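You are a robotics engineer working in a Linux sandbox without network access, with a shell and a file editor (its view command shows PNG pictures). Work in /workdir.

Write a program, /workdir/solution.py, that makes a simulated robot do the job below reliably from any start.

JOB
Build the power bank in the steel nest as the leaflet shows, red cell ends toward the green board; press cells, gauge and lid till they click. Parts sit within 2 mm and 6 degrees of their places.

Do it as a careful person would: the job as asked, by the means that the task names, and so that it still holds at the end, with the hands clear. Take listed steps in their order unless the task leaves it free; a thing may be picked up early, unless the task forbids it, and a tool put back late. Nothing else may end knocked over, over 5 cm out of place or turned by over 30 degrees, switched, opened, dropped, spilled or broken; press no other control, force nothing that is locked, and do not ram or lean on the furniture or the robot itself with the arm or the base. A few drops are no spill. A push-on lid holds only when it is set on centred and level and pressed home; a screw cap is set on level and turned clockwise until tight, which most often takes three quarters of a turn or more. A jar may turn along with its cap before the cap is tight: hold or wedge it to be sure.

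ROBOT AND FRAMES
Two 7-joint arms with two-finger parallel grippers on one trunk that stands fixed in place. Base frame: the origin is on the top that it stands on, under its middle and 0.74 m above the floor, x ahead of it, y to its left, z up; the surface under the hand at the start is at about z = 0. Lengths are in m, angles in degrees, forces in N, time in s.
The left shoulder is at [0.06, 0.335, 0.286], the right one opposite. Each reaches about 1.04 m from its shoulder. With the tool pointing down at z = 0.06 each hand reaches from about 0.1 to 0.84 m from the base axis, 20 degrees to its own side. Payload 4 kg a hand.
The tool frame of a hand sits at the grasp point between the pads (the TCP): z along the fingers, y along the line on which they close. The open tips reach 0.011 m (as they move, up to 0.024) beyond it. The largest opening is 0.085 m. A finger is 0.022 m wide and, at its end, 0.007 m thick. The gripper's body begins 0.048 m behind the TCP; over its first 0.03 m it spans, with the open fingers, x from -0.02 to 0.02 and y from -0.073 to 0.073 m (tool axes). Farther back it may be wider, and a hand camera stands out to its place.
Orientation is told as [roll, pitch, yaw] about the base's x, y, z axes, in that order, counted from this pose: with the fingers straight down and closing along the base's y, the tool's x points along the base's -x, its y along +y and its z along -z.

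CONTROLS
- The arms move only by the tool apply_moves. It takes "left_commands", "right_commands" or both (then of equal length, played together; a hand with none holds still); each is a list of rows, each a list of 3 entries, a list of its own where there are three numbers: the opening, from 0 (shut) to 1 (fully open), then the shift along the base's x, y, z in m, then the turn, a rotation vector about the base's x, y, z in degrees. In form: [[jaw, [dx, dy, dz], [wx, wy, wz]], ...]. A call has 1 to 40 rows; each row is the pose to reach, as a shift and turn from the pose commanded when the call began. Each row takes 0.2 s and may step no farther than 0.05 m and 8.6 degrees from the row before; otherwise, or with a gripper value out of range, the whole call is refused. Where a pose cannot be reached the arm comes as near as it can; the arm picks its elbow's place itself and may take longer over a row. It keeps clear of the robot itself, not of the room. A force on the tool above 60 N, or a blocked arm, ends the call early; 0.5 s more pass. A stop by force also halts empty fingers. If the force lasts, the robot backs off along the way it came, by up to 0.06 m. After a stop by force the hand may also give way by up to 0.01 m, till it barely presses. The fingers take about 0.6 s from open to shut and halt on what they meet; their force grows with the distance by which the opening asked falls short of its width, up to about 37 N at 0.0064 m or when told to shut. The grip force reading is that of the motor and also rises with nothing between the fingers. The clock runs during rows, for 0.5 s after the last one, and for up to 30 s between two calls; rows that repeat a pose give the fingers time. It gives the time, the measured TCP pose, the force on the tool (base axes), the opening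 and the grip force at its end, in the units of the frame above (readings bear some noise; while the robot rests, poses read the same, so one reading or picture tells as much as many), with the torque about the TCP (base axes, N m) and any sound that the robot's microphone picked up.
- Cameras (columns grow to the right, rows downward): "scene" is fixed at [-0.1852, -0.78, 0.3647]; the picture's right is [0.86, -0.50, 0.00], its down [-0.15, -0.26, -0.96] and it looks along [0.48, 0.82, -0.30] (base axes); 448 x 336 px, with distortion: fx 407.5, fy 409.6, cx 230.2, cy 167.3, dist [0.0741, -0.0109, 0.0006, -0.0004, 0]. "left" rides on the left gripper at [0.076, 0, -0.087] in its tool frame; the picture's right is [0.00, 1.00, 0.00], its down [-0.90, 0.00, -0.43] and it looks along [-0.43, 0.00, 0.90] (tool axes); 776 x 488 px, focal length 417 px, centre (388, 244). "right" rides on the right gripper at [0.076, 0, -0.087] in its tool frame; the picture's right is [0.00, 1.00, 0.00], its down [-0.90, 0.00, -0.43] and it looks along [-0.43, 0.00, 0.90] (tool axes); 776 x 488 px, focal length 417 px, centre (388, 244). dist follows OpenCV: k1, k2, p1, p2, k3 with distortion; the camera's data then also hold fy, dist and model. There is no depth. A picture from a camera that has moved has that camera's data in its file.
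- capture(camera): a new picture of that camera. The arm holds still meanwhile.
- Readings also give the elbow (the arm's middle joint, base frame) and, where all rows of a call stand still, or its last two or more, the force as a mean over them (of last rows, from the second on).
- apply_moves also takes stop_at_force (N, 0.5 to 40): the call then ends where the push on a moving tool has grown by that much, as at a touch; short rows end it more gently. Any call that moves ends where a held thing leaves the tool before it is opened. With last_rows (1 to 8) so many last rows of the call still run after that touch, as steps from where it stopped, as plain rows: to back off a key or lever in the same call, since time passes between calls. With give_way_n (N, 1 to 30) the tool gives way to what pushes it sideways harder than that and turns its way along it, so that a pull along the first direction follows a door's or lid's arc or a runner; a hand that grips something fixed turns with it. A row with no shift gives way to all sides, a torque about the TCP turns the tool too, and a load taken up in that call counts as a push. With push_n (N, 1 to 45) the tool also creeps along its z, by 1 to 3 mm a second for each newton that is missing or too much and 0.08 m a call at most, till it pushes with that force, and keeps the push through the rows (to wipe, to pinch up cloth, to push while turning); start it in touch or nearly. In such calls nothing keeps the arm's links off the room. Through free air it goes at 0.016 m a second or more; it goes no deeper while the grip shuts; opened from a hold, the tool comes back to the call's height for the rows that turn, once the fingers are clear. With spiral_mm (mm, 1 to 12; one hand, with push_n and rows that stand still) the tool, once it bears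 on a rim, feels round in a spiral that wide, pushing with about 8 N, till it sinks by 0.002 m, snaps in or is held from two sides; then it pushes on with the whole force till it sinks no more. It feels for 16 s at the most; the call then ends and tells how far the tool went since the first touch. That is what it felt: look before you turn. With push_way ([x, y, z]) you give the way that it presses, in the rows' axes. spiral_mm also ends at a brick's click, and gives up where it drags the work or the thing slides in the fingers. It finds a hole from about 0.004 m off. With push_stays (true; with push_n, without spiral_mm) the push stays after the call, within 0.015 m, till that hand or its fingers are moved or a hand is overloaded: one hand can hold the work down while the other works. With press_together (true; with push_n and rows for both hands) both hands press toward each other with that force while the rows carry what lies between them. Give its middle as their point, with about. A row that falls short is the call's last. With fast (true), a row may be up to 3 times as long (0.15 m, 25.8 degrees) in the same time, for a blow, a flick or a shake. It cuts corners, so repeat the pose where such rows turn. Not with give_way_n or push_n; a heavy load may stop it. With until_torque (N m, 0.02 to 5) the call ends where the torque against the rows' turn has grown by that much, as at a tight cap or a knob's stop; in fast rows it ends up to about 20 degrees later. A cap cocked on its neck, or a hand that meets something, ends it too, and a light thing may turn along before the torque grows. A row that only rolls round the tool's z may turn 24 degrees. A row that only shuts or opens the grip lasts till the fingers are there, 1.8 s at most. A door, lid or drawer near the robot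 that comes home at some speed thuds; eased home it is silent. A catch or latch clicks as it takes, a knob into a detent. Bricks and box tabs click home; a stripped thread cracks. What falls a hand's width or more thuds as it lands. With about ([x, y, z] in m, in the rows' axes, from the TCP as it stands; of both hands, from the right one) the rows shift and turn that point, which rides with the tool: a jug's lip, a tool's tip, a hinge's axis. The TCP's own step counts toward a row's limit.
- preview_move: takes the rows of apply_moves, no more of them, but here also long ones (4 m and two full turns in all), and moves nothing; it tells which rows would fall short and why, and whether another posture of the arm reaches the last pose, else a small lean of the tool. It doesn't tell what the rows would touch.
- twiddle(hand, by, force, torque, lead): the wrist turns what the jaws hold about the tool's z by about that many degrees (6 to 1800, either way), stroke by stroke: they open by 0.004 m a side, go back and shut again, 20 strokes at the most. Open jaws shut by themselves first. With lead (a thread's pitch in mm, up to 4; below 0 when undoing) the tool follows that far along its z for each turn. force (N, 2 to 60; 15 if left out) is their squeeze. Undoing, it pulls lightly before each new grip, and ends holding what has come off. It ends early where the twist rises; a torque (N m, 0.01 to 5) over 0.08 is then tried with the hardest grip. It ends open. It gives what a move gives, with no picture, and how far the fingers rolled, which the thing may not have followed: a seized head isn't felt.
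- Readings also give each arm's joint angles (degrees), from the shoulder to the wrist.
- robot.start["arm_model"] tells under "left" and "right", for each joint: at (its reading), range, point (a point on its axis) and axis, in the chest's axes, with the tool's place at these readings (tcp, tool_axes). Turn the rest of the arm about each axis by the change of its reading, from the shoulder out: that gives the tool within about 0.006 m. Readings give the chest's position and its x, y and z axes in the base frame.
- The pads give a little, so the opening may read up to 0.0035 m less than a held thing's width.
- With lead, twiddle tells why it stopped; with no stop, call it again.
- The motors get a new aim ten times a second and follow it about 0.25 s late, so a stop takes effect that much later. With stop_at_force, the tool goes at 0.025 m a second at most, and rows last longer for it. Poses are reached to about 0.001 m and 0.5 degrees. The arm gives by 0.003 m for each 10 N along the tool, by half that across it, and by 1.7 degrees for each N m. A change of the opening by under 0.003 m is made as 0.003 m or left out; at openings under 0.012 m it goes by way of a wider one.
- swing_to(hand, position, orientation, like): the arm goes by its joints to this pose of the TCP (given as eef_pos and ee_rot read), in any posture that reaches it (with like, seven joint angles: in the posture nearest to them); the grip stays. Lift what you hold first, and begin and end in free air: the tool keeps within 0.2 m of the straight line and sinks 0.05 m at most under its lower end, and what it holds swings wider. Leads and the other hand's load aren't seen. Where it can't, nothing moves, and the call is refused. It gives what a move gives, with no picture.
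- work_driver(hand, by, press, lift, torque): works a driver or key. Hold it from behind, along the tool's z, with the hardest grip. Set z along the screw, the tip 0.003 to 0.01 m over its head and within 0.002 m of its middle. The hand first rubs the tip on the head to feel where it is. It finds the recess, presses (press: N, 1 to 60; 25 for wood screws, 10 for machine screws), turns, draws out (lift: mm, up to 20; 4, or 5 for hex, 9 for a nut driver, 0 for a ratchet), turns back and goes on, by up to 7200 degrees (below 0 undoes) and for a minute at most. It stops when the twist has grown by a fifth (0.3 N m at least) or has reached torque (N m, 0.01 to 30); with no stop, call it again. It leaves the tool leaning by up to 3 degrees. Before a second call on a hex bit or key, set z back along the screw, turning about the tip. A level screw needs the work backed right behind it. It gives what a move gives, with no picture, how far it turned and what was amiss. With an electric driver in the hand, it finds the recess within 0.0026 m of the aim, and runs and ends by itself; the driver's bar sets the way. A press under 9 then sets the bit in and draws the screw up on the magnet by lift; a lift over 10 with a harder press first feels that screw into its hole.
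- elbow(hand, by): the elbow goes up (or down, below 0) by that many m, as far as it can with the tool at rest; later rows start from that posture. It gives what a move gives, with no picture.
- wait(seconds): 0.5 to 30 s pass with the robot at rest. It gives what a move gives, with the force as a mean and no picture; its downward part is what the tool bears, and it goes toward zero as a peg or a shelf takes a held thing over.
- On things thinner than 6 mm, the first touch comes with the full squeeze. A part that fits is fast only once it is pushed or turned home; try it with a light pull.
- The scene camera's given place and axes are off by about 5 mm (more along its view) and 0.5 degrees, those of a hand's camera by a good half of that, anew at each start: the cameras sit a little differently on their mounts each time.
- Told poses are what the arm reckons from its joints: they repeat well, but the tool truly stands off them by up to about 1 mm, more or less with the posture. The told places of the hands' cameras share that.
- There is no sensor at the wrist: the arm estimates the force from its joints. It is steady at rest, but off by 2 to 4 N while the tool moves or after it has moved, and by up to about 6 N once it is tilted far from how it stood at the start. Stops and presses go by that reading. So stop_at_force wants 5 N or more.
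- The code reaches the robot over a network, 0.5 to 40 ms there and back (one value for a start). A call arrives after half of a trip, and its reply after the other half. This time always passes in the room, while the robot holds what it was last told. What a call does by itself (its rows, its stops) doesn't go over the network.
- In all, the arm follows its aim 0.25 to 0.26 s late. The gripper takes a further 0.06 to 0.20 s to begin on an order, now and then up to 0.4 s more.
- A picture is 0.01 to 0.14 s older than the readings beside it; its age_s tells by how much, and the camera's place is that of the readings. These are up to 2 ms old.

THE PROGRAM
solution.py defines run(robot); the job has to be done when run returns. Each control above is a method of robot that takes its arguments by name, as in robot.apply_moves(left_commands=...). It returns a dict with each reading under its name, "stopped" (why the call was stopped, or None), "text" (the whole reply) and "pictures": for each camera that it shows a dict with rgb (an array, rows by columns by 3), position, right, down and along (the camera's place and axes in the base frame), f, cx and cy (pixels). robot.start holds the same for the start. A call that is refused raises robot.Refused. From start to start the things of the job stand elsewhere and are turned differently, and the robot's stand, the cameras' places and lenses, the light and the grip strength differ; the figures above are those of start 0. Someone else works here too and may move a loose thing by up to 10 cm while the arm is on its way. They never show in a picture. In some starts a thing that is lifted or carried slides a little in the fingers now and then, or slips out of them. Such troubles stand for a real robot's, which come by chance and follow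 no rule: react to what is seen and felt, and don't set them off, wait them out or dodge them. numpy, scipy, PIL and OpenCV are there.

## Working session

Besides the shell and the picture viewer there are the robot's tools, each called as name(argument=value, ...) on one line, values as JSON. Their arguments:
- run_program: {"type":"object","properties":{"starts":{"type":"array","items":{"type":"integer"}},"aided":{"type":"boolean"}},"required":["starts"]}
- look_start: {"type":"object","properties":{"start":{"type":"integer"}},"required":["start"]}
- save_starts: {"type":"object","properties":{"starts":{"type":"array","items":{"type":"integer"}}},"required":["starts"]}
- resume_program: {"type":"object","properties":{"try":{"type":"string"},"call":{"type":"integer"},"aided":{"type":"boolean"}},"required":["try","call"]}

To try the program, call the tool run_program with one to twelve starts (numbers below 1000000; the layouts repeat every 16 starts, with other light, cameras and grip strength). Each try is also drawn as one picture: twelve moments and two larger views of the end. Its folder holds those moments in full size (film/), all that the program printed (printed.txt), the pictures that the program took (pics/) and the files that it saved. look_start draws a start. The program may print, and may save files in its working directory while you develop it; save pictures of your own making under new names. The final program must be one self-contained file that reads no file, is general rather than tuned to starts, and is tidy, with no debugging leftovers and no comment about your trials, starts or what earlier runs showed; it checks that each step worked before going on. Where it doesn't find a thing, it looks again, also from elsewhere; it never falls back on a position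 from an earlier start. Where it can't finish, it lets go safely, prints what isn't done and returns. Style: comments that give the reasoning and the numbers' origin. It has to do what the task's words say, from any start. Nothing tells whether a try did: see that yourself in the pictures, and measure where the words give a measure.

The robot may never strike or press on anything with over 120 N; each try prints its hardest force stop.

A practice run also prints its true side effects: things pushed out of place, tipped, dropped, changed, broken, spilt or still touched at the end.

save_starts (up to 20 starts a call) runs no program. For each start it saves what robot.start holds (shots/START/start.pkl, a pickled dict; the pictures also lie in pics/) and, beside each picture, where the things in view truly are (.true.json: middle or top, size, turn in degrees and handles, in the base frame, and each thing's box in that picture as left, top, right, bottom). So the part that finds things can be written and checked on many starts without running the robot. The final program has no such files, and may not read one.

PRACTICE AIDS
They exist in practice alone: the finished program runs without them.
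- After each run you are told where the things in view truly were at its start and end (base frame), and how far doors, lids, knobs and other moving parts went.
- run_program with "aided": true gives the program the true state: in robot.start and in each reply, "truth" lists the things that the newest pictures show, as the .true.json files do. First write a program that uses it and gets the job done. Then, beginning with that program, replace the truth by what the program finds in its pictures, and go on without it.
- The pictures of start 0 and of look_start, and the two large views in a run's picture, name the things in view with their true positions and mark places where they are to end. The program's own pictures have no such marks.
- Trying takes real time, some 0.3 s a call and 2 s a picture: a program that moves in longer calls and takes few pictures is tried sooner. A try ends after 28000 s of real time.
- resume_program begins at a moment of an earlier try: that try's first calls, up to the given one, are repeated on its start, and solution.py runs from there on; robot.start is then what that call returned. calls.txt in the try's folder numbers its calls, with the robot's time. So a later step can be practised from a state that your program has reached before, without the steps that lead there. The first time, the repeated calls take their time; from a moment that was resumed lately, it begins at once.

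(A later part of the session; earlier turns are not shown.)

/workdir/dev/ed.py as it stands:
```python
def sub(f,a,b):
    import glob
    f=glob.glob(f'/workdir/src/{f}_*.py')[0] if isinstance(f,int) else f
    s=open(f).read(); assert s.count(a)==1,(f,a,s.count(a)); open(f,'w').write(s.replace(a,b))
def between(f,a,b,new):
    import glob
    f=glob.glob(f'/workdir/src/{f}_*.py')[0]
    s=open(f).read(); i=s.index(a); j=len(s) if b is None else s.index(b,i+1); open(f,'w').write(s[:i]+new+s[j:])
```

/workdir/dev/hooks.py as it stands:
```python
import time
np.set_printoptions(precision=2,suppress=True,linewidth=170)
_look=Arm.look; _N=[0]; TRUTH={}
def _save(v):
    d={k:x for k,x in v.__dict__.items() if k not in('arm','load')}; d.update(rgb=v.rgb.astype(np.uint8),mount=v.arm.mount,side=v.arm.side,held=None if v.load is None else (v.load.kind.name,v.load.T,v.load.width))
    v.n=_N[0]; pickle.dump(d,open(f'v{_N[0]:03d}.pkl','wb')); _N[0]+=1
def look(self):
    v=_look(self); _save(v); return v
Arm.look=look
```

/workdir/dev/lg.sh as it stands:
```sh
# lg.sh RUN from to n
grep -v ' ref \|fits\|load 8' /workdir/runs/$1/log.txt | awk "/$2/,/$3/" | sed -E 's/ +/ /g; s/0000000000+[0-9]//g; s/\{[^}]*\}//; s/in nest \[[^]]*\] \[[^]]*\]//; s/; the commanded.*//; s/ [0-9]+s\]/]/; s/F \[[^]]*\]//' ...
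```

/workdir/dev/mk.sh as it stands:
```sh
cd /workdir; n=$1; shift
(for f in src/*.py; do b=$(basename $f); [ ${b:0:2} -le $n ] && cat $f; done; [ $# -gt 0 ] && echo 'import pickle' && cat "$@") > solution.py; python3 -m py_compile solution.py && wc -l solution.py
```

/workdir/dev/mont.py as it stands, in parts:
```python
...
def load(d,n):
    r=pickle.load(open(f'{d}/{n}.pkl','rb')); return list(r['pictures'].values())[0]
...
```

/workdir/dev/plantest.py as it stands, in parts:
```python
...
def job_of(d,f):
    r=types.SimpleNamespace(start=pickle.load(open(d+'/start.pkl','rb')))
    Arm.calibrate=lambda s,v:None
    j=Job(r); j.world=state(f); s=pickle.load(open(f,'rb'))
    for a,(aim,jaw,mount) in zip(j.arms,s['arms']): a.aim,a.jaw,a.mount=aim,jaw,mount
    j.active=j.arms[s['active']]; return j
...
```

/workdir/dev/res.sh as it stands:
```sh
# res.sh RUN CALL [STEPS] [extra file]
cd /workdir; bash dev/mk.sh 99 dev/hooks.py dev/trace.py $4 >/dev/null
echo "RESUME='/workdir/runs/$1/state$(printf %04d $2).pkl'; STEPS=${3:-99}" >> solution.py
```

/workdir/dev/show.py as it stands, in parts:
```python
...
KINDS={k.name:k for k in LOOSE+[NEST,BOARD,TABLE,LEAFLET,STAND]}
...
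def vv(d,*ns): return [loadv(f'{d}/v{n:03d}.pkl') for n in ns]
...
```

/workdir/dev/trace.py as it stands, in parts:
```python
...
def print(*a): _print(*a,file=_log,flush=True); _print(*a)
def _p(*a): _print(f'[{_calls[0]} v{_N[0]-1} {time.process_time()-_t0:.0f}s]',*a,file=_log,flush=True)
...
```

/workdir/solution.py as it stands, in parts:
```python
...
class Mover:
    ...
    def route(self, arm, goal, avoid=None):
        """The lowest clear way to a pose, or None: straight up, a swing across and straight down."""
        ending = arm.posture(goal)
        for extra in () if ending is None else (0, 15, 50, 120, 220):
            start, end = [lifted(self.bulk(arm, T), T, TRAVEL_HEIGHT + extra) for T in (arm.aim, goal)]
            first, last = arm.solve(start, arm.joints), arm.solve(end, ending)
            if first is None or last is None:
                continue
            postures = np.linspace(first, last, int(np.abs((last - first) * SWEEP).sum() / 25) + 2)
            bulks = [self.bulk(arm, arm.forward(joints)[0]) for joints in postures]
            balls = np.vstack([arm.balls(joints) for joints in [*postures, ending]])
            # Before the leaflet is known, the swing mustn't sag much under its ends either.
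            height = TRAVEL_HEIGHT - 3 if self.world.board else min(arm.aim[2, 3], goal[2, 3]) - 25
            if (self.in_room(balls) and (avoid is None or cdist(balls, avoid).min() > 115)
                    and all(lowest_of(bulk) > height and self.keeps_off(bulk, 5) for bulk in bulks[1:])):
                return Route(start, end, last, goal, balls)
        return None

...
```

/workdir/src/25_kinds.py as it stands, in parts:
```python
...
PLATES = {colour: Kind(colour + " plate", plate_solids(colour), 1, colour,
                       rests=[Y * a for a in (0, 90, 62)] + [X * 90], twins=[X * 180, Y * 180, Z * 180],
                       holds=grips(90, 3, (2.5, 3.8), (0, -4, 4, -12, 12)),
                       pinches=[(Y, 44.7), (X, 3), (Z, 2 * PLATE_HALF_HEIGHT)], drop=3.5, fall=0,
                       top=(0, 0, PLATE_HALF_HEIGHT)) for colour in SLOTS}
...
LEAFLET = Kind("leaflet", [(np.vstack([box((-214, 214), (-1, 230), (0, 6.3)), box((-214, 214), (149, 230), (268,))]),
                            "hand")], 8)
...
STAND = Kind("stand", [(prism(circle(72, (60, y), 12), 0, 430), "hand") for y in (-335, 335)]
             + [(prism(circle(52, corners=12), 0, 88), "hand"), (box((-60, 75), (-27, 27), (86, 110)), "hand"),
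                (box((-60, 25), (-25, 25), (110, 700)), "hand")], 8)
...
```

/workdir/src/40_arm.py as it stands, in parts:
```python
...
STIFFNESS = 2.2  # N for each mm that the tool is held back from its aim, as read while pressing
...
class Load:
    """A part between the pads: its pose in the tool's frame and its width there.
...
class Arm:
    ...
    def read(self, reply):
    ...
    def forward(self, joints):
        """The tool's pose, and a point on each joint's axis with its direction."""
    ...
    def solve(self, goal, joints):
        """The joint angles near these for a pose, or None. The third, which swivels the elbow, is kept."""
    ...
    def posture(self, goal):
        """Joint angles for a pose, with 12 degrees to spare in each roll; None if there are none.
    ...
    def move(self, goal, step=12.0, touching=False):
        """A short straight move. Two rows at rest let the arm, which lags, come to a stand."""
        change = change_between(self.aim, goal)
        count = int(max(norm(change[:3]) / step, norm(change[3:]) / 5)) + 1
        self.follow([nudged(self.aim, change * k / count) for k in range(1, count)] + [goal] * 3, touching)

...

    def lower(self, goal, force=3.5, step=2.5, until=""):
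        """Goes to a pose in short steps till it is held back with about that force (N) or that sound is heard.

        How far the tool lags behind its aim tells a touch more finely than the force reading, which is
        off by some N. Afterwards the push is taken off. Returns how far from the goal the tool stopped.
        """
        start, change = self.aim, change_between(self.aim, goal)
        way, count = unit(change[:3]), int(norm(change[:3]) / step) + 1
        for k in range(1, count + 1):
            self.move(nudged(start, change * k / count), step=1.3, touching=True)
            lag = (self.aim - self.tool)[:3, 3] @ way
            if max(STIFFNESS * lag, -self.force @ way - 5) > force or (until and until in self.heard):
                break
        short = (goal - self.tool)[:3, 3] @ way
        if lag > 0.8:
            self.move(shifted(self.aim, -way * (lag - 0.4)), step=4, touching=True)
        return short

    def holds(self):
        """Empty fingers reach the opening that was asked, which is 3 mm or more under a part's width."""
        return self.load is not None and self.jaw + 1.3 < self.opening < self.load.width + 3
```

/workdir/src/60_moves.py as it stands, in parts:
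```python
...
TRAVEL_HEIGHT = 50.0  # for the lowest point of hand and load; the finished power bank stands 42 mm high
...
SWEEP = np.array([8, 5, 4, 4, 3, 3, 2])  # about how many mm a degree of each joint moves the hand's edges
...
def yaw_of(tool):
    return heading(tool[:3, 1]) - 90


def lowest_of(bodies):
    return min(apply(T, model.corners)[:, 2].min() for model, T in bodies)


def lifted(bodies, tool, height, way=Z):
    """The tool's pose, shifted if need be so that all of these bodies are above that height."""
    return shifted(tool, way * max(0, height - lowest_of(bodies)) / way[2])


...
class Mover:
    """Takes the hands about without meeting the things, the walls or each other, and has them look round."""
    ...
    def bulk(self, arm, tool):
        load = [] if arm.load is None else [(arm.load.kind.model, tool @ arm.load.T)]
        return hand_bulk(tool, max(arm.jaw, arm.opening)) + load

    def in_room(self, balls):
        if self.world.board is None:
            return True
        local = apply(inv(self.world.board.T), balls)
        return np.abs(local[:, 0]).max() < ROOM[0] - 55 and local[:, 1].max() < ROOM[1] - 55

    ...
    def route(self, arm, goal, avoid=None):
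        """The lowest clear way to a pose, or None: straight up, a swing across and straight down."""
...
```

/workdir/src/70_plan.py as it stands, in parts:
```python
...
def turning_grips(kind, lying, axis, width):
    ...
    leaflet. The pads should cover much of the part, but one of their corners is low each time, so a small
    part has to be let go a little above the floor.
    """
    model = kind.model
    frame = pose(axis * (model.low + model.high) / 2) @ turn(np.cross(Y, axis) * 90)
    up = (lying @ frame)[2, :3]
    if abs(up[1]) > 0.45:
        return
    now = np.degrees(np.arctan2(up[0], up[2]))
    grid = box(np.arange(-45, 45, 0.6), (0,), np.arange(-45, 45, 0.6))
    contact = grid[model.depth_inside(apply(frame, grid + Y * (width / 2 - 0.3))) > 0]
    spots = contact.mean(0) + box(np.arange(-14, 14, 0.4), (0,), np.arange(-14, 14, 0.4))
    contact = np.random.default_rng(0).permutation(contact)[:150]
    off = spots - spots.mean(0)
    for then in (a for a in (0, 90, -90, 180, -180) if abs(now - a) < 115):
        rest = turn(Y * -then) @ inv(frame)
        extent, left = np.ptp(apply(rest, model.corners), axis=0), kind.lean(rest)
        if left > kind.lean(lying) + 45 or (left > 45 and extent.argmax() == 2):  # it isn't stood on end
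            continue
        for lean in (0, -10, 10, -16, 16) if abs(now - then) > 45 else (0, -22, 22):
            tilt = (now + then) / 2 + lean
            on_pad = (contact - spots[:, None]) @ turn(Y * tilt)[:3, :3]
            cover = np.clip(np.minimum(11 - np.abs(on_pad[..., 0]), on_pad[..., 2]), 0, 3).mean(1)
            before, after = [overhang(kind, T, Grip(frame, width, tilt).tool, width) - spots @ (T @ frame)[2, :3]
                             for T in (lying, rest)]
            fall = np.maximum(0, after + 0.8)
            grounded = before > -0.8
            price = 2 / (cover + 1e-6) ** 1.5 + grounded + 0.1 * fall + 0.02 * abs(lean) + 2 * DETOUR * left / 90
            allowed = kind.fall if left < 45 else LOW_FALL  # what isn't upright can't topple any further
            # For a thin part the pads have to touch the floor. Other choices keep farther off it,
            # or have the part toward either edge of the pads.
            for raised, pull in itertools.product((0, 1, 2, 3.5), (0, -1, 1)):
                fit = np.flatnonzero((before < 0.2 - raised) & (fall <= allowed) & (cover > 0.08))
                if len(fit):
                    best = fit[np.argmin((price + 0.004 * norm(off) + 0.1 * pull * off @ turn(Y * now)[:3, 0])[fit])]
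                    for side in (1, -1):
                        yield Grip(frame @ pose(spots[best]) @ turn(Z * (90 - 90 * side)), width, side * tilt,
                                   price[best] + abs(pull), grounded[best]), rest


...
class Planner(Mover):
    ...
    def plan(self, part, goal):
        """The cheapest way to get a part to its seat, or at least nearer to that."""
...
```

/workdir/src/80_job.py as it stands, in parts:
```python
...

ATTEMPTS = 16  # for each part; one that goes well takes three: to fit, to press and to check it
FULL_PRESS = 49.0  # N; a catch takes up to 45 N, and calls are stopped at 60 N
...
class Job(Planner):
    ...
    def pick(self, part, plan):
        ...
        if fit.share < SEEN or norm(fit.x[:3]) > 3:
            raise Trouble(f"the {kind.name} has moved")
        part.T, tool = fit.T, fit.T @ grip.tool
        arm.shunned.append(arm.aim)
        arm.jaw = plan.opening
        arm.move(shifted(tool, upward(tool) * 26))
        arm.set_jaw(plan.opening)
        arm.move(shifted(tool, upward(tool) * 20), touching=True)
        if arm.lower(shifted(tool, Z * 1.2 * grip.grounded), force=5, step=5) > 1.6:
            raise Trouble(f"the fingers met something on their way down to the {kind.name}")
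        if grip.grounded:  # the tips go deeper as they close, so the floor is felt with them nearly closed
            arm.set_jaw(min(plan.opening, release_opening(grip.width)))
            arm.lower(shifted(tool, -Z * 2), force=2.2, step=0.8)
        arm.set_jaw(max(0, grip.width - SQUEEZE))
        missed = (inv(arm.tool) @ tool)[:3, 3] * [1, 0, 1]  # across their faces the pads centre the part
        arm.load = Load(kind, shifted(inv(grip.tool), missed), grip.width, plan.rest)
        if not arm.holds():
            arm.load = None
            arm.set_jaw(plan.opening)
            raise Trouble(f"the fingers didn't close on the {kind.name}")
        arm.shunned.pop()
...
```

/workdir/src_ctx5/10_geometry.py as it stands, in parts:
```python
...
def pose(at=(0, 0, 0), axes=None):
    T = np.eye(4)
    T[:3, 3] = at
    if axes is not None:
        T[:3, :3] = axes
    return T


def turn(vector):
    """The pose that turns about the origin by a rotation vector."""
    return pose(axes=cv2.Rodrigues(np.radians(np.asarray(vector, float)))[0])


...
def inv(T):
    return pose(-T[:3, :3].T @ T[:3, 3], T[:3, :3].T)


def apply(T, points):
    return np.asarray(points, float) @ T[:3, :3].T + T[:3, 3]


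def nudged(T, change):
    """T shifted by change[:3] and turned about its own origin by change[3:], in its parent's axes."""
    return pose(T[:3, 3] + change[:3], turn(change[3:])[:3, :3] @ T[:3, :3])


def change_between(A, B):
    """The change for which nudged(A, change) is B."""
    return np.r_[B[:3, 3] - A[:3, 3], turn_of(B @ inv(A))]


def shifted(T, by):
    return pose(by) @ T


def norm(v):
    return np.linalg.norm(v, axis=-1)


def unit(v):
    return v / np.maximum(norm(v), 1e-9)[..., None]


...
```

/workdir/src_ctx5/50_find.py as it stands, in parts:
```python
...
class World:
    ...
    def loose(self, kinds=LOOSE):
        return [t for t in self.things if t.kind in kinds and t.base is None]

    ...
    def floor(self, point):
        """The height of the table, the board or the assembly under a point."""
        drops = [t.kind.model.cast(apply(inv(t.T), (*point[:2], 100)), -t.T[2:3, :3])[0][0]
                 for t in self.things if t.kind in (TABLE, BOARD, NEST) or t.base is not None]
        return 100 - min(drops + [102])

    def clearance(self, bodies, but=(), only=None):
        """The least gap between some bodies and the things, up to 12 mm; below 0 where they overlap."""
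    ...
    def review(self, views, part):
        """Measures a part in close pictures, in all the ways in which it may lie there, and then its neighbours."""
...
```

run_program(starts=[3,9,10,4,5], aided=true)

```text
start 3: the program ran to its end; ended at 1997 s after 1117 calls; force stops 0; side effects: none; picture: runs/030_start3/film.png
truly, at the start (base frame, m): power bank shell middle [0.427, -0.091, 0.016], turned 89.0 degrees; black contact plate middle [0.307, -0.212, 0.017], turned -50.0 degrees; yellow contact plate middle [0.381, -0.136, 0.017], turned 180.0 degrees; red contact plate middle [0.372, -0.348, 0.005], turned -68.0 degrees; charger board middle [0.258, -0.229, 0.02], turned 0.0 degrees; round cell middle [0.409, 0.131, 0.017], turned -90.0 degrees; round cell middle [0.406, 0.04, 0.017], turned 157.0 degrees; power bank lid middle [0.208, -0.064, 0.014], turned -90.0 degrees; power bank leaflet middle [0.583, -0.056, 0.133], turned -89.0 degrees; assembly nest middle [0.305, -0.064, 0.015], turned -90.0 degrees; battery job board middle [0.313, -0.064, 0.008], turned -90.0 degrees
truly, at the end (base frame, m): power bank shell middle [0.306, -0.064, 0.024], turned -90.0 degrees; charger board middle [0.305, -0.138, 0.032], turned -90.0 degrees; push button middle [0.317, -0.13, 0.035], turned 102.0 degrees; charge gauge middle [0.298, -0.13, 0.033], turned -91.0 degrees; power bank lid middle [0.306, -0.064, 0.033], turned -90.0 degrees; assembly nest middle [0.305, -0.064, 0.015], turned -90.0 degrees; battery job board middle [0.313, -0.064, 0.008], turned -90.0 degrees; power bank leaflet middle [0.583, -0.056, 0.133], turned -89.0 degrees
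shell: stopped in row 3 (right hand): the held thing left the tool; the commanded pose is now the measured one
yellow plate: the fingers didn't close on the yellow plate
yellow plate: the fingers didn't close on the yellow plate
red plate: stopped in row 7 (right hand): the held thing left the tool; the commanded pose is now the measured one
red plate: stopped in row 3 (right hand): the held thing left the tool; the commanded pose is now the measured one
red plate: the fingers didn't close on the red plate
red plate: stopped in row 1 (right hand): the held thing left the tool; the commanded pose is now the measured one
red plate: stopped in row 5 (left hand): the held thing left the tool; the commanded pose is now the measured one
red plate: stopped in row 2 (left hand): the held thing left the tool; the commanded pose is now the measured one
red plate: the right arm has no clear way
red plate: the right arm has no clear way
red plate: stopped (right hand): the held thing left the tool; the commanded pose is now the measured one
red plate: the fingers didn't close on the red plate
gauge: the gauge isn't where it was
The power bank is built.

start 9: the program ran to its end; ended at 1859 s after 1032 calls; force stops 0; side effects: none; picture: runs/030_start9/film.png
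truly, at the start (base frame, m): power bank shell middle [0.431, -0.078, 0.016], turned -90.0 degrees; black contact plate middle [0.382, -0.008, 0.017], turned 18.0 degrees; yellow contact plate middle [0.383, -0.277, 0.017], turned 102.0 degrees; red contact plate middle [0.158, -0.293, 0.007], turned -23.0 degrees; charger board middle [0.258, -0.229, 0.02], turned 0.0 degrees; push button middle [0.329, -0.332, 0.014], turned 141.0 degrees; round cell middle [0.304, 0.142, 0.017], turned -169.0 degrees; round cell middle [0.389, 0.149, 0.017], turned -94.0 degrees; round cell middle [0.394, 0.046, 0.017], turned 3.0 degrees; round cell middle [0.195, 0.178, 0.017], turned 168.0 degrees; charge gauge middle [0.288, -0.299, 0.02], turned -90.0 degrees; power bank lid middle [0.161, -0.066, 0.013], turned 107.0 degrees; power bank leaflet middle [0.577, -0.084, 0.133], turned -89.0 degrees; assembly nest middle [0.305, -0.064, 0.015], turned -90.0 degrees; battery job board middle [0.313, -0.064, 0.008], turned -90.0 degrees
truly, at the end (base frame, m): power bank shell middle [0.306, -0.065, 0.024], turned -90.0 degrees; charger board middle [0.305, -0.139, 0.032], turned -90.0 degrees; push button middle [0.318, -0.131, 0.035], turned 56.0 degrees; charge gauge middle [0.298, -0.131, 0.033], turned -90.0 degrees; power bank lid middle [0.306, -0.065, 0.033], turned -90.0 degrees; assembly nest middle [0.305, -0.065, 0.015], turned -90.0 degrees; battery job board middle [0.313, -0.064, 0.008], turned -90.0 degrees; power bank leaflet middle [0.577, -0.084, 0.133], turned -89.0 degrees
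black plate: the fingers didn't close on the black plate
black plate: the fingers didn't close on the black plate
black plate: the fingers didn't close on the black plate
black plate: the fingers didn't close on the black plate
black plate: stopped in row 3 (right hand): the held thing left the tool; the commanded pose is now the measured one
black plate: stopped in row 4 (right hand): the held thing left the tool; the commanded pose is now the measured one
black plate: the fingers didn't close on the black plate
black plate: stopped in row 4 (left hand): the held thing left the tool; the commanded pose is now the measured one
red plate: stopped in row 4 (right hand): the held thing left the tool; the commanded pose is now the measured one
red plate: the left arm has no clear way
red plate: the fingers can't get at the red plate
red plate: stopped in row 4 (right hand): the held thing left the tool; the commanded pose is now the measured one
red plate: the left arm has no clear way
red plate: the fingers can't get at the red plate
red plate: stopped (right hand): the held thing left the tool; the commanded pose is now the measured one
button: the button isn't where it was
The power bank is built.

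start 10: the program ran to its end; ended at 1262 s after 737 calls; force stops 0; side effects: none; picture: runs/030_start10/film.png
truly, at the start (base frame, m): power bank shell middle [0.411, -0.064, 0.016], turned -90.0 degrees; black contact plate middle [0.365, -0.244, 0.017], turned 126.0 degrees; yellow contact plate middle [0.445, -0.223, 0.017], turned -166.0 degrees; red contact plate middle [0.361, -0.351, 0.006], turned -90.0 degrees; charger board middle [0.258, -0.229, 0.02], turned 0.0 degrees; push button middle [0.162, -0.303, 0.006], turned -44.0 degrees; round cell middle [0.398, 0.077, 0.017], turned 118.0 degrees; round cell middle [0.349, 0.131, 0.017], turned 90.0 degrees; round cell middle [0.313, 0.157, 0.017], turned -91.0 degrees; round cell middle [0.465, 0.257, 0.009], turned -32.0 degrees; charge gauge middle [0.288, -0.299, 0.02], turned -90.0 degrees; power bank lid middle [0.174, -0.071, 0.014], turned 73.0 degrees; power bank leaflet middle [0.58, -0.064, 0.133], turned -90.0 degrees; assembly nest middle [0.305, -0.064, 0.015], turned -90.0 degrees; battery job board middle [0.313, -0.064, 0.008], turned -90.0 degrees
truly, at the end (base frame, m): power bank shell middle [0.306, -0.065, 0.024], turned -90.0 degrees; push button middle [0.318, -0.131, 0.035], turned 138.0 degrees; charge gauge middle [0.299, -0.131, 0.033], turned -91.0 degrees; power bank lid middle [0.306, -0.065, 0.033], turned -90.0 degrees; assembly nest middle [0.305, -0.064, 0.015], turned -90.0 degrees; battery job board middle [0.313, -0.064, 0.008], turned -90.0 degrees; power bank leaflet middle [0.58, -0.064, 0.133], turned -90.0 degrees
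gauge: the gauge has moved
button: the left arm has no clear way
button: the fingers met something on their way down to the button
button: the fingers can't get at the button
The power bank is built.

start 4: the program ran to its end; ended at 1180 s after 701 calls; force stops 0; side effects: none; picture: runs/030_start4/film.png
truly, at the start (base frame, m): power bank shell middle [0.411, -0.064, 0.016], turned -90.0 degrees; black contact plate middle [0.44, -0.263, 0.017], turned -116.0 degrees; yellow contact plate middle [0.346, -0.225, 0.017], turned 171.0 degrees; red contact plate middle [0.367, -0.339, 0.008], turned 79.0 degrees; charger board middle [0.258, -0.229, 0.02], turned 0.0 degrees; push button middle [0.177, -0.212, 0.014], turned 49.0 degrees; round cell middle [0.378, 0.152, 0.017], turned -76.0 degrees; round cell middle [0.433, 0.062, 0.017], turned 174.0 degrees; round cell middle [0.329, 0.076, 0.017], turned 7.0 degrees; round cell middle [0.301, 0.271, 0.009], turned 136.0 degrees; charge gauge middle [0.288, -0.299, 0.02], turned -90.0 degrees; power bank lid middle [0.162, 0.078, 0.013], turned 91.0 degrees; power bank leaflet middle [0.58, -0.064, 0.133], turned -90.0 degrees; assembly nest middle [0.305, -0.064, 0.015], turned -90.0 degrees; battery job board middle [0.313, -0.064, 0.008], turned -90.0 degrees
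truly, at the end (base frame, m): power bank shell middle [0.306, -0.064, 0.024], turned -90.0 degrees; charger board middle [0.306, -0.138, 0.032], turned -90.0 degrees; push button middle [0.318, -0.131, 0.035], turned -162.0 degrees; charge gauge middle [0.299, -0.131, 0.033], turned -90.0 degrees; power bank lid middle [0.306, -0.064, 0.033], turned -90.0 degrees; assembly nest middle [0.305, -0.064, 0.015], turned -90.0 degrees; battery job board middle [0.313, -0.064, 0.008], turned -90.0 degrees; power bank leaflet middle [0.58, -0.064, 0.133], turned -90.0 degrees
red plate: the fingers didn't close on the red plate
The power bank is built.

start 5: the program ran to its end; ended at 1252 s after 766 calls; force stops 0; side effects: none; picture: runs/030_start5/film.png
truly, at the start (base frame, m): power bank shell middle [0.411, -0.064, 0.016], turned -90.0 degrees; black contact plate middle [0.409, -0.197, 0.017], turned 70.0 degrees; yellow contact plate middle [0.331, -0.239, 0.017], turned -164.0 degrees; red contact plate middle [0.447, -0.343, 0.002], turned -94.0 degrees; charger board middle [0.258, -0.229, 0.02], turned 0.0 degrees; push button middle [0.358, -0.3, 0.014], turned -99.0 degrees; round cell middle [0.443, 0.09, 0.017], turned 123.0 degrees; round cell middle [0.349, 0.131, 0.017], turned 90.0 degrees; round cell middle [0.289, 0.131, 0.017], turned 90.0 degrees; round cell middle [0.307, 0.189, 0.017], turned 3.0 degrees; charge gauge middle [0.288, -0.299, 0.02], turned -90.0 degrees; power bank lid middle [0.16, -0.193, 0.013], turned 101.0 degrees; power bank leaflet middle [0.58, -0.064, 0.133], turned -90.0 degrees; assembly nest middle [0.305, -0.064, 0.015], turned -90.0 degrees; battery job board middle [0.313, -0.064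, 0.008], turned -90.0 degrees
truly, at the end (base frame, m): power bank shell middle [0.306, -0.065, 0.024], turned -90.0 degrees; charger board middle [0.305, -0.139, 0.032], turned -90.0 degrees; push button middle [0.318, -0.131, 0.035], turned -87.0 degrees; charge gauge middle [0.298, -0.132, 0.033], turned -88.0 degrees; power bank lid middle [0.306, -0.065, 0.033], turned -90.0 degrees; assembly nest middle [0.305, -0.064, 0.015], turned -90.0 degrees; battery job board middle [0.313, -0.064, 0.008], turned -90.0 degrees; power bank leaflet middle [0.58, -0.064, 0.133], turned -90.0 degrees
lid: the left arm has no clear way
The power bank is built.
```

```bash
cd /workdir; grep -v ' ref \|fits\|load 8\|load 30' runs/030_start3/log.txt | awk '/===== yellow/,/DONE red/' | sed -E 's/ +/ /g; s/0000000000+[0-9]//g; s/\{[^}]*\}//; s/in nest \[[^]]*\] \[[^]]*\]//; s/; the commanded.*//; s/ [0-9]+s\]/]/; s/F \[[^]]*\]//' | grep -v '!! stopped' | cut -c1-135 | head -90
```

```text
[146 v24] ===== yellow plate
[152 v26] seen yellow plate at [ 370.9 -136. 10.9]  right true-est [ 1.1 0. -0.9] yaw -8.0 tilt 90
[152 v26] plan right w 44.7 pen 30.8 open 58.7 yaw 0 tilt 0 stage [393.46 -64.11 10.95]
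[155 v27] last look 0.73 [ 0.13 0.06 0.11 -0.02 0.17 -0.09]
[163 v27] lower ()  short -0.08  open 58.8 
yellow plate: the fingers didn't close on the yellow plate
[172 v29] seen yellow plate at [ 370.8 -135.7 11.3]  right true-est [ 1.2 -0.3 -1.3] yaw -34.0 tilt 90
[172 v29] plan right w 44.7 pen 30.8 open 58.7 yaw -180 tilt 0 stage [393.46 -64.11 11.33]
[175 v30] last look 0.78 [ 0.82 0.14 0.07 -0. -0.41 0.08]
[183 v30] lower ()  short 0.19  open 58.8 
yellow plate: the fingers didn't close on the yellow plate
[192 v32] seen yellow plate at [ 371.4 -135.3 10.6]  right true-est [ 0.6 0.3 -0.6] yaw -34.0 tilt 90
[192 v32] plan left w 44.7 pen 29.8 open 58.7 yaw -180 tilt 0 stage [393.46 -64.11 10.55]
[197 v33] last look 0.77 [ 0.42 -0.36 0.26 0.01 -0.28 0.06]
[205 v33] lower ()  short 0.25  open 58.4 
[207 v33] picked 45.199999999999996 0.3
[216 v34] lower ()  short -0.11  open 45.199999999999996 
[222 v34] lower ()  short 4.99  open 45.199999999999996 
[231 v36] seen yellow plate at [394. -64.6 11.5]  left true-est [-0. 0.6 -1.5] yaw -37.0 tilt 90
[231 v36] plan right w 44.7 G pen 19.2 open 58.7 yaw -60 tilt 61 stage [ 393.46 -124.11 17.91]
[236 v37] last look 0.79 [-0.86 0.1 0.09 -0.47 -0.25 0.17]
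[243 v37] lower ()  short 0.2  open 58.4 
[248 v37] lower ()  short 0.3  open 48.4 
[250 v37] picked 45.199999999999996 -3.7
[261 v38] lower ()  short 0.29  open 45.199999999999996 
[268 v38] lower ()  short 4.09  open 45.199999999999996 
[277 v40] seen yellow plate at [ 393.8 -124.5 17.4]  right true-est [ 0.2 -0.5 -0.4] yaw -30.0 tilt 179
[277 v40] plan right w 3 pen 0 open 17 yaw -120 tilt 0 stage None
[280 v41] last look 0.49 [ 0.34 0.33 -0.01 0.11 0.19 -0.13]
[287 v41] lower ()  short 0.21  open 16.8 
[289 v41] picked 3.2 -1.2
[303 v42] lower ()  short 0.48  open 2.9 
[311 v44] seen yellow plate at [304.3 -46.3 26.7]  right true-est [ 0.7 0.3 -0.7] yaw -90.0 tilt 180
[311 v44] DONE yellow plate
[311 v44] ===== red plate
[317 v46] seen red plate at [ 371.7 -348.4 3.1]  right true-est [ 0.3 -0.6 -1.1] yaw -74.0 tilt 90
[317 v46] plan right w 44.7 G pen 41.4 open 58.7 yaw -254 tilt 22 stage [393.46 -64.11 11.09]
[320 v47] last look 0.77 [-0.03 -0.48 0.05 0.04 0.05 0.16]
[327 v47] lower ()  short 0.45  open 59.2 
[332 v47] lower ()  short 0.15  open 49.099999999999994 
[334 v47] picked 45.199999999999996 6.0
[342 v48] lower ()  short 0.05  open 45.199999999999996 
[350 v48] lower ()  short 3.85  open 45.199999999999996 
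[359 v50] seen red plate at [393.6 -64.3 11.1]  right true-est [ 0.4 0.3 -1.1] yaw 146.0 tilt 90
[359 v50] plan right w 44.7 G pen 19.3 open 58.7 yaw -270 tilt 61 stage [ 393.46 -124.11 17.56]
[363 v51] last look 0.85 [0.02 0.49 0.22 0.14 0.04 0.15]
[370 v51] lower ()  short 0.05  open 58.4 
[375 v51] lower ()  short 2.15  open 48.4 
red plate: stopped in row 7 (right hand): the held thing left the tool
[387 v54] seen red plate at [393.4 -63.5 10.9]  right true-est [ 0.6 0.5 -0.9] yaw 147.0 tilt 90
[387 v54] plan right w 44.7 G pen 19.3 open 58.7 yaw -269 tilt 61 stage [ 393.46 -124.11 17.36]
[391 v55] last look 0.86 [ 0.09 0.52 0.17 0.19 0.06 -0.09]
[398 v55] lower ()  short 0.67  open 58.4 
[402 v55] lower ()  short 2.87  open 48.4 
red plate: stopped in row 3 (right hand): the held thing left the tool
[410 v57] seen red plate at [390.2 -63.9 10.9]  right true-est [ 0.8 -0.1 -0.9] yaw -103.0 tilt 90
[410 v57] plan right w 44.7 pen 30.8 open 58.7 yaw -268 tilt 0 stage [ 393.46 -144.11 10.87]
[413 v58] last look 0.76 [-0.02 0.07 0.18 -0.06 0.03 -0.01]
[421 v58] lower ()  short 0.22  open 58.4 
red plate: the fingers didn't close on the red plate
[430 v60] seen red plate at [390.2 -64. 11.2]  right true-est [ 0.8 -0. -1.2] yaw 146.0 tilt 90
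[430 v60] plan right w 44.7 pen 29.9 open 58.7 yaw -88 tilt 0 stage [ 393.46 -144.11 11.16]
[433 v61] last look 0.82 [0.06 0.78 0.03 0.62 0.05 0.01]
[441 v61] lower ()  short -0.07  open 59.2 
red plate: stopped in row 1 (right hand): the held thing left the tool
[449 v63] seen red plate at [388. -63.6 10.9]  right true-est [ 1. -0.4 -0.9] yaw -104.0 tilt 90
[449 v63] plan left w 44.7 pen 30.4 open 58.7 yaw -268 tilt 0 stage [ 393.46 -144.11 10.83]
[454 v64] last look 0.78 [ 0.92 -0.19 0.19 -0.12 -0.04 0.1 ]
[462 v64] lower ()  short 0.05  open 58.4 
red plate: stopped in row 5 (left hand): the held thing left the tool
[470 v66] seen red plate at [386.7 -64.8 11.2]  left true-est [-0.7 -0.2 -1.2] yaw 146.0 tilt 90
[470 v66] plan left w 44.7 pen 30.8 open 58.7 yaw -90 tilt 0 stage [ 393.46 -144.11 11.14]
[473 v67] last look 0.8 [-0.03 0.09 0.07 0.68 0.03 -0.09]
[481 v67] lower ()  short -0.05  open 58.4 
red plate: stopped in row 2 (left hand): the held thing left the tool
[489 v69] seen red plate at [384.3 -65.3 11.7]  left true-est [-0.3 0.3 -1.7] yaw -108.0 tilt 90
[489 v69] plan left w 16.9 G pen 31.2 open 30.9 yaw -2 tilt 0 stage [ 393.46 -144.11 11.7 ]
[492 v70] last look 0.8 [-0.38 -0.29 -0.1 0.15 0.12 0.15]
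[499 v70] lower ()  short 0.05  open 30.4 
[505 v70] lower ()  short 0.45  open 20.4 
[507 v70] picked 16.8 -2.6
[515 v71] lower ()  short -0.0  open 16.8 
[516 v71] lower ()  short 7.1  open 16.8 
[527 v73] seen red plate at [ 393.8 -144. 11.3]  left true-est [-0.8 -0. -1.3] yaw 146.0 tilt 90
[527 v73] plan right w 44.7 G pen 19.3 open 58.7 yaw -270 tilt 61 stage [393.46 -64.11 17.75]
[532 v74] last look 0.85 [-0.95 0.63 0.12 0.22 0.01 0.06]
[539 v74] lower ()  short -0.17  open 58.8 
[544 v74] lower ()  short 0.23  open 48.8 
[546 v74] picked 45.199999999999996 2.6
red plate: the right arm has no clear way
```

```bash
cd /workdir; grep -E 'lower|picked|^[a-z]|plan ' runs/030_start3/log.txt | awk '/\[231 /,/DONE red/' | sed -E 's/ +/ /g; s/0000000000+[0-9]//g; s/99999999+[0-9]//; s/; the commanded.*//; s/ [0-9]+s\]/]/; s/\(\) //; s/.force.: /f/; s/.step.: /s/' | cut -c1-125 | sed -n '1,22p;34,62p'
```

```text
[231 v36] plan right w 44.7 G pen 19.2 open 58.7 yaw -60 tilt 61 stage [ 393.46 -124.11 17.91]
[243 v37] lower {f5, s5} short 0.2 F [-1.6 -0.9 -0.9] open 58.4 
[248 v37] lower {f2.2, s0.8} short 0.3 F [-1.7 -0.8 -1.2] open 48.4 
[250 v37] picked 45.1 -3.7
[261 v38] lower {f3, s4} short 0.29 F [2.2 0.3 1.4] open 45.1 
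[268 v38] lower {f1.6, s0.7} short 4.09 F [1.7 0.1 1.4] open 45.1 
[277 v40] plan right w 3 pen 0 open 17 yaw -120 tilt 0 stage None
[287 v41] lower {f5, s5} short 0.21 F [ 1. -2.3 0.4] open 16.8 
[289 v41] picked 3.2 -1.2
[303 v42] lower {f4} short 0.48 F [ 0.2 -1.7 1.8] open 2.9 
[317 v46] plan right w 44.7 G pen 41.4 open 58.7 yaw -254 tilt 22 stage [393.46 -64.11 11.09]
[327 v47] lower {f5, s5} short 0.45 F [ 1.6 0.5 -0.6] open 59.2 
[332 v47] lower {f2.2, s0.8} short 0.15 F [1.2 0.3 0.2] open 49.0 
[334 v47] picked 45.1 6.0
[342 v48] lower {f3, s4} short 0.05 F [ 1.5 0.2 -1.2] open 45.1 
[350 v48] lower {f1.6, s0.7} short 3.85 F [ 0.6 -0.4 -0.2] open 45.1 
[359 v50] plan right w 44.7 G pen 19.3 open 58.7 yaw -270 tilt 61 stage [ 393.46 -124.11 17.56]
[370 v51] lower {f5, s5} short 0.05 F [ 1.2 2.1 -1.2] open 58.4 
[375 v51] lower {f2.2, s0.8} short 2.15 F [1.8 1. 0.4] open 48.4 
red plate: stopped in row 7 (right hand): the held thing left the tool
[387 v54] plan right w 44.7 G pen 19.3 open 58.7 yaw -269 tilt 61 stage [ 393.46 -124.11 17.36]
[398 v55] lower {f5, s5} short 0.67 F [0.9 1.5 0.6] open 58.4 
[470 v66] plan left w 44.7 pen 30.8 open 58.7 yaw -90 tilt 0 stage [ 393.46 -144.11 11.14]
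[481 v67] lower {f5, s5} short -0.05 F [-0.4 -0.6 0.6] open 58.4 
red plate: stopped in row 2 (left hand): the held thing left the tool
[489 v69] plan left w 16.9 G pen 31.2 open 30.9 yaw -2 tilt 0 stage [ 393.46 -144.11 11.7 ]
[499 v70] lower {f5, s5} short 0.05 F [-0.8 0.3 -0.7] open 30.4 
[505 v70] lower {f2.2, s0.8} short 0.45 F [-0.2 0. 0.6] open 20.4 
[507 v70] picked 16.8 -2.6
[515 v71] lower {f3, s4} short -0.0 F [-1.7 0.8 0.9] open 16.8 
[516 v71] lower {f1.6, s0.7} short 7.1 F [-1.5 0.9 1.1] open 16.8 
[527 v73] plan right w 44.7 G pen 19.3 open 58.7 yaw -270 tilt 61 stage [393.46 -64.11 17.75]
[539 v74] lower {f5, s5} short -0.17 F [ 2.4 1.6 -1.9] open 58.8 
[544 v74] lower {f2.2, s0.8} short 0.23 F [ 2.6 1.9 -2. ] open 48.8 
[546 v74] picked 45.1 2.6
red plate: the right arm has no clear way
red plate: the right arm has no clear way
red plate: stopped (right hand): the held thing left the tool
[558 v77] plan right w 44.7 pen 30.8 open 58.7 yaw -29 tilt 0 stage [393.46 -64.11 10.88]
[569 v78] lower {f5, s5} short 0.04 F [-0.2 -0.5 0.8] open 58.4 thud
red plate: the fingers didn't close on the red plate
[578 v80] plan right w 44.7 G pen 30.7 open 58.7 yaw -209 tilt 55 stage [393.46 -64.11 17.49]
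[589 v81] lower {f5, s5} short 0.04 F [3.1 1.8 1.2] open 58.4 thud
[595 v81] lower {f2.2, s0.8} short 0.34 F [3.3 1.2 1. ] open 48.4 thud
[597 v81] picked 45.1 30.0
[606 v82] lower {f3, s4} short 0.22 F [-0.5 -0.9 0.3] open 45.1 
[612 v82] lower {f1.6, s0.7} short 4.72 F [-0.2 -0.9 2.2] open 45.1 
[621 v84] plan right w 3 pen 0 open 17 yaw -150 tilt 0 stage None
[631 v85] lower {f5, s5} short 0.09 F [1.1 0. 0. ] open 17.2 
[633 v85] picked 2.9 -1.5
[647 v86] lower {f4} short 0.51 F [ 0.3 -0.6 -0.1] open 2.9 
```

```bash
cd /workdir; grep -E 'lower|picked|^[a-z]|plan |seen' runs/030_start9/log.txt | awk '/black/,/yellow/' | sed -E 's/ +/ /g; s/0000000000+[0-9]//g; s/99999999+[0-9]//; s/; the commanded.*//; s/ [0-9]+s\]/]/; s/\(\) //; s/.force.: /f/; s/.step.: /s/; s/in nest \[[^]]*\] \[[^]]*\]//' | cut -c1-125 | head -48
```

```text
[70 v15] seen black plate at [372.8 -10.9 10.8]  right true-est [ 0.2 -0.1 -0.8] yaw -173.0 tilt 90
[70 v15] plan right w 44.7 pen 30.8 open 58.7 yaw -162 tilt 0 stage [213.78 -4.47 10.79]
[81 v16] lower {f5, s5} short 0.24 F [0.1 0.3 1.2] open 59.3 
black plate: the fingers didn't close on the black plate
[90 v18] seen black plate at [373. -11.6 11. ]  right true-est [-0. -0.4 -1. ] yaw 147.0 tilt 90
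[90 v18] plan right w 44.7 pen 30.8 open 58.7 yaw 18 tilt 0 stage [213.78 -4.47 11. ]
[100 v19] lower {f5, s5} short 0.5 F [-0.6 0.6 0.2] open 58.5 
black plate: the fingers didn't close on the black plate
[109 v21] seen black plate at [373.3 -11.3 10.2]  right true-est [-0.3 -0.7 -0.2] yaw 147.0 tilt 90
[109 v21] plan left w 44.7 pen 29.7 open 58.7 yaw 18 tilt 0 stage [213.78 -4.47 10.15]
[122 v22] lower {f5, s5} short 0.17 F [ 0.4 -0.3 1.4] open 58.5 
[124 v22] picked 45.1 2.5
[132 v23] lower {f3, s4} short 0.23 F [ 0.2 -0.4 0.1] open 44.9 
[137 v23] lower {f1.6, s0.7} short 5.33 F [-0.2 0.3 0. ] open 44.9 
[146 v25] seen black plate at [214. -4.5 10.9]  left true-est [-1. 0.5 -0.9] yaw 148.0 tilt 90
[146 v25] plan left w 44.7 G pen 19.2 open 58.7 yaw 0 tilt 61 stage [393.69 -64.76 17.37]
[158 v26] lower {f5, s5} short 1.37 F [ 0.5 3.2 -1.8] open 58.5 
[161 v26] lower {f2.2, s0.8} short 4.77 F [ 0.2 3. -2. ] open 48.4 
black plate: the fingers didn't close on the black plate
[170 v28] seen black plate at [214.1 -4.5 10.9]  left true-est [-1.1 0.5 -0.9] yaw 148.0 tilt 90
[170 v28] plan right w 44.7 G pen 19.2 open 58.7 yaw 0 tilt 61 stage [393.69 -64.76 17.34]
[183 v29] lower {f5, s5} short 1.05 F [-0.7 -1.6 4.3] open 58.5 
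[186 v29] lower {f2.2, s0.8} short 4.45 F [-0.6 -1.5 4.5] open 48.4 
black plate: the fingers didn't close on the black plate
[197 v31] seen black plate at [212.9 -3.9 10.8]  right true-est [ 0.1 -0.1 -0.8] yaw 148.0 tilt 90
[197 v31] plan right w 44.7 pen 29.7 open 58.7 yaw 0 tilt 0 stage [233.65 -84.5 10.76]
[208 v32] lower {f5, s5} short 0.27 F [-0.6 0.4 0.6] open 58.5 
black plate: stopped in row 3 (right hand): the held thing left the tool
[216 v34] seen black plate at [213.1 -5.8 10.8]  right true-est [-0.1 -0.2 -0.8] yaw 148.0 tilt 90
[216 v34] plan right w 44.7 pen 29.7 open 58.7 yaw -180 tilt 0 stage [233.65 -84.5 10.76]
[226 v35] lower {f5, s5} short 0.07 F [-0.5 -0.7 0.6] open 59.3 
black plate: stopped in row 4 (right hand): the held thing left the tool
[234 v37] seen black plate at [213.4 -8. 11.1]  right true-est [-0.4 -0. -1.1] yaw 148.0 tilt 90
[234 v37] plan left w 44.7 pen 30.8 open 58.7 yaw 0 tilt 0 stage [233.65 -84.5 11.04]
[247 v38] lower {f5, s5} short 0.48 F [0.4 0.4 1.5] open 58.5 
black plate: the fingers didn't close on the black plate
[256 v40] seen black plate at [214. -9.4 11. ]  left true-est [-1. 0.4 -1. ] yaw 148.0 tilt 90
[256 v40] plan left w 44.7 pen 29.8 open 58.7 yaw -180 tilt 0 stage [233.65 -84.5 11.04]
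[267 v41] lower {f5, s5} short 0.08 F [ 0.4 -0.7 0.3] open 58.9 
black plate: stopped in row 4 (left hand): the held thing left the tool
[275 v43] seen black plate at [213.9 -7.6 10.5]  left true-est [-0.9 0.6 -0.5] yaw 173.0 tilt 90
[275 v43] plan left w 16.9 G pen 31.2 open 30.9 yaw -90 tilt 0 stage [233.65 -84.5 10.53]
[285 v44] lower {f5, s5} short -0.04 F [ 0.8 -0.1 0.6] open 30.8 
[292 v44] lower {f2.2, s0.8} short 1.56 F [ 1. -0.1 0.7] open 21.1 
[294 v44] picked 16.8 2.4
[303 v45] lower {f3, s4} short -0.55 F [-1.5 -0.2 0.8] open 16.8 
[309 v45] lower {f1.6, s0.7} short 5.15 F [-0.3 -0.3 3.4] open 16.8 
[318 v47] seen black plate at [233.7 -84.6 10.8]  left true-est [-0.7 0.6 -0.8] yaw 148.0 tilt 90
```

```bash
cd /workdir; cat > /tmp/e3.py <<'EOF'
exec(open('/workdir/dev/ed.py').read())
between(40,'    def lower(self','    def holds(','''    def lower(self, goal, force=3.5, step=2.5, until=""):
        """Goes to a pose in short steps till it is held back with about that force (N) or that sound is heard.

        How far the tool lags behind its aim tells a touch more finely than the force reading, which is
        off by some N; but what it lags in free air, up to 1.5 mm, doesn't count. Afterwards the push is
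        taken off. Returns how far from the goal the tool stopped.
        """
        way, unloaded = unit((goal - self.aim)[:3, 3]), self.force
        start = self.aim = shifted(self.aim, way * np.clip((self.tool - self.aim)[:3, 3] @ way, -1.5, 1.5))
        change = change_between(start, goal)
        count = int(norm(change[:3]) / step) + 1
        for k in range(1, count + 1):
            self.move(nudged(start, change * k / count), step=1.3, touching=True)
            lag = (self.aim - self.tool)[:3, 3] @ way
            if max(STIFFNESS * lag, (unloaded - self.force) @ way - 4) > force or (until and until in self.heard):
                break
        short = (goal - self.tool)[:3, 3] @ way
        if lag > 0.8:
            self.move(shifted(self.aim, -way * (lag - 0.4)), step=4, touching=True)
        return short

''')
sub(80,"shifted(tool, Z * 1.2 * grip.grounded)","shifted(tool, Z * 2.5 * grip.grounded)")
sub(80,"arm.lower(shifted(tool, -Z * 2), force=2.2, step=0.8)","arm.lower(shifted(tool, -Z * 4), force=2.4, step=0.8)")
sub(70,'''            # For a thin part the pads have to touch the floor. Other choices keep farther off it,
            # or have the part toward either edge of the pads.
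            for raised, pull in itertools.product((0, 1, 2, 3.5), (0, -1, 1)):
''','''            # Second choices keep farther off the floor, or have the part toward either edge of the pads.
            for raised, pull in itertools.product((0,) if thin else (0, 1, 2, 3.5), (0, -1, 1)):
''')
sub(70,"grounded = before > -0.8\n","grounded = (before > -0.8) | thin\n")
sub(70,"    now = np.degrees(np.arctan2(up[0], up[2]))\n","    now = np.degrees(np.arctan2(up[0], up[2]))\n    thin = np.ptp(apply(lying, model.corners)[:, 2]) < 7  # the pads only hold such a part if they start on the floor\n")
sub(80,"ATTEMPTS = 16 ","ATTEMPTS = 24 ")
open('/workdir/dev/trace.py','a').write('''
_can=Mover.can_travel
def can_travel(self,arm,goal,jaw=None):
    r=_can(self,arm,goal,jaw)
    if not r:
        _p('   noway',arm.side,goal[:3,3].round(),self.route(arm,goal) is not None)
        pickle.dump(dict(things=[(t.kind.name,t.T,None if t.base is None else self.world.things.index(t.base),t.credit) for t in self.world.things],arms=[(a.aim,a.jaw,a.mount) for a in self.arms],active=self.arms.index(arm),joints=[a.joints for a in self.arms],goal=goal,load=arm.load and (arm.load.kind.name,arm.load.T,arm.load.width)),open(f'noway{_calls[0]:04d}.pkl','wb'))
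    return r
Mover.can_travel=can_travel
''')
open('/workdir/dev/plantest.py','a').write('''
def whyroute(j,arm,goal):
    ending=arm.posture(goal); print('from',arm.aim[:3,3].round(),arm.joints.round(),'to',goal[:3,3].round(),None if ending is None else ending.round())
    for extra in (0,15,50,120,220):
        start,end=[lifted(j.bulk(arm,T),T,TRAVEL_HEIGHT+extra) for T in (arm.aim,goal)]
        first,last=arm.solve(start,arm.joints),arm.solve(end,ending)
        if first is None or last is None: print(extra,'ik',first,last); continue
        ps=np.linspace(first,last,int(np.abs((last-first)*SWEEP).sum()/25)+2); bulks=[j.bulk(arm,arm.forward(q)[0]) for q in ps]
        balls=np.vstack([arm.balls(q) for q in ps])
        print(extra,'room',j.in_room(balls),'low',round(min(lowest_of(b) for b in bulks[1:])),'stand',round(min(j.world.clearance(b,only=[STAND]) for b in bulks[1:])),'leaflet',round(min(j.world.clearance(b,only=[LEAFLET]) for b in bulks[1:])))
def noway(d,f):
    j=job_of(d,f); s=pickle.load(open(f,'rb'))
    for a,q in zip(j.arms,s['joints']): a.joints=q; a.opening=a.jaw
    if s['load']: j.active.load=Load(KINDS[s['load'][0]],*s['load'][1:])
    whyroute(j,j.active,s['goal']); return j,s['goal']
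''')
EOF
python3 /tmp/e3.py && bash dev/mk.sh 99 dev/hooks.py dev/trace.py; cat > /tmp/t.py <<'EOF'
exec(open('/workdir/dev/plantest.py').read())
d='runs/030_start3'; j=job_of(d,d+'/state0311.pkl'); K=PLATES['red']
vs=vv(d,72,73); part=j.world.loose([K])[0]; part.T=pose((393.8,-144,11.3))@turn(Z*0)@turn(Y*90)
j.world.review(vs,part); print(part.T[:3,3])
arm=j.arms[1]; j.active=arm; arm.aim=vs[1].tool
p=j.plan(part,np.eye(4)); T=p.lying@p.grip.tool; print(p.arm.side,yaw_of(T),p.stage[:3,3])
arm=p.arm; j.world.things.remove(part); arm.aim=shifted(T,Z*25); arm.joints=arm.posture(arm.aim); arm.jaw=arm.opening=45; arm.load=Load(K,inv(p.grip.tool),44.7)
whyroute(j,arm,shifted(p.stage,Z*18)@p.grip.tool)
EOF
export OMP_NUM_THREADS=1; python3 /tmp/t.py
```

```text
1917 solution.py
[ 393.76 -143.95   11.31]
right -269.87346390937404 [393.46 -64.11  17.75]
from [ 394. -127.   55.] [  55.   67.    0.   75.   30.   93. -159.] to [403. -80.  53.] [ 16.  42.   0. 109. -42.  45. -42.]
0 room True low -2 stand 12 leaflet 12
15 room True low 12 stand 12 leaflet 12
50 room True low 46 stand 12 leaflet 12
120 room True low 112 stand 12 leaflet 12
220 ik None [ 15.87  19.76   0.    91.82 -28.75  77.78 -67.29]
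```

```bash
cd /workdir; python3 - <<'EOF'
exec(open('/workdir/dev/ed.py').read())
sub(60,"(0, 15, 50, 120, 220)","(0, 15, 35, 60, 90, 140, 220)")
EOF
grep '=====' runs/030_start9/log.txt | head -5;  bash dev/res.sh 030_start9 $(grep '===== black' runs/030_start9/log.txt | sed -E 's/\[([0-9]+).*/\1/') 3; tail -1 solution.py
cat > dev/lg.sh <<'EOF'
# lg.sh RUN from to n [pattern]
grep -E "${5:-lower|picked|^[a-zA-Z]|plan |seen|noway|half|!! [rp]|=====|DONE}" /workdir/runs/$1/log.txt | awk "/$2/,/$3/" | sed -E 's/ +/ /g; s/0000000000+[0-9]//g; s/99999999+[0-9]//; s/; the commanded.*//; s/ [0-9]+s\]/]/; s/\(\) //; s/.force.: /f/; s/.step.: /s/; s/in nest \[[^]]*\] \[[^]]*\]//; s/ open [0-9.]+ $//' | cut -c1-125 | head -${4:-30}
EOF
```

```text
[25 v6 21s] ===== shell
[64 v13 38s] ===== black plate
[413 v57 214s] ===== yellow plate
[454 v63 218s] ===== red plate
[607 v88 265s] ===== cell
RESUME='/workdir/runs/030_start9/state0064.pkl'; STEPS=3
```

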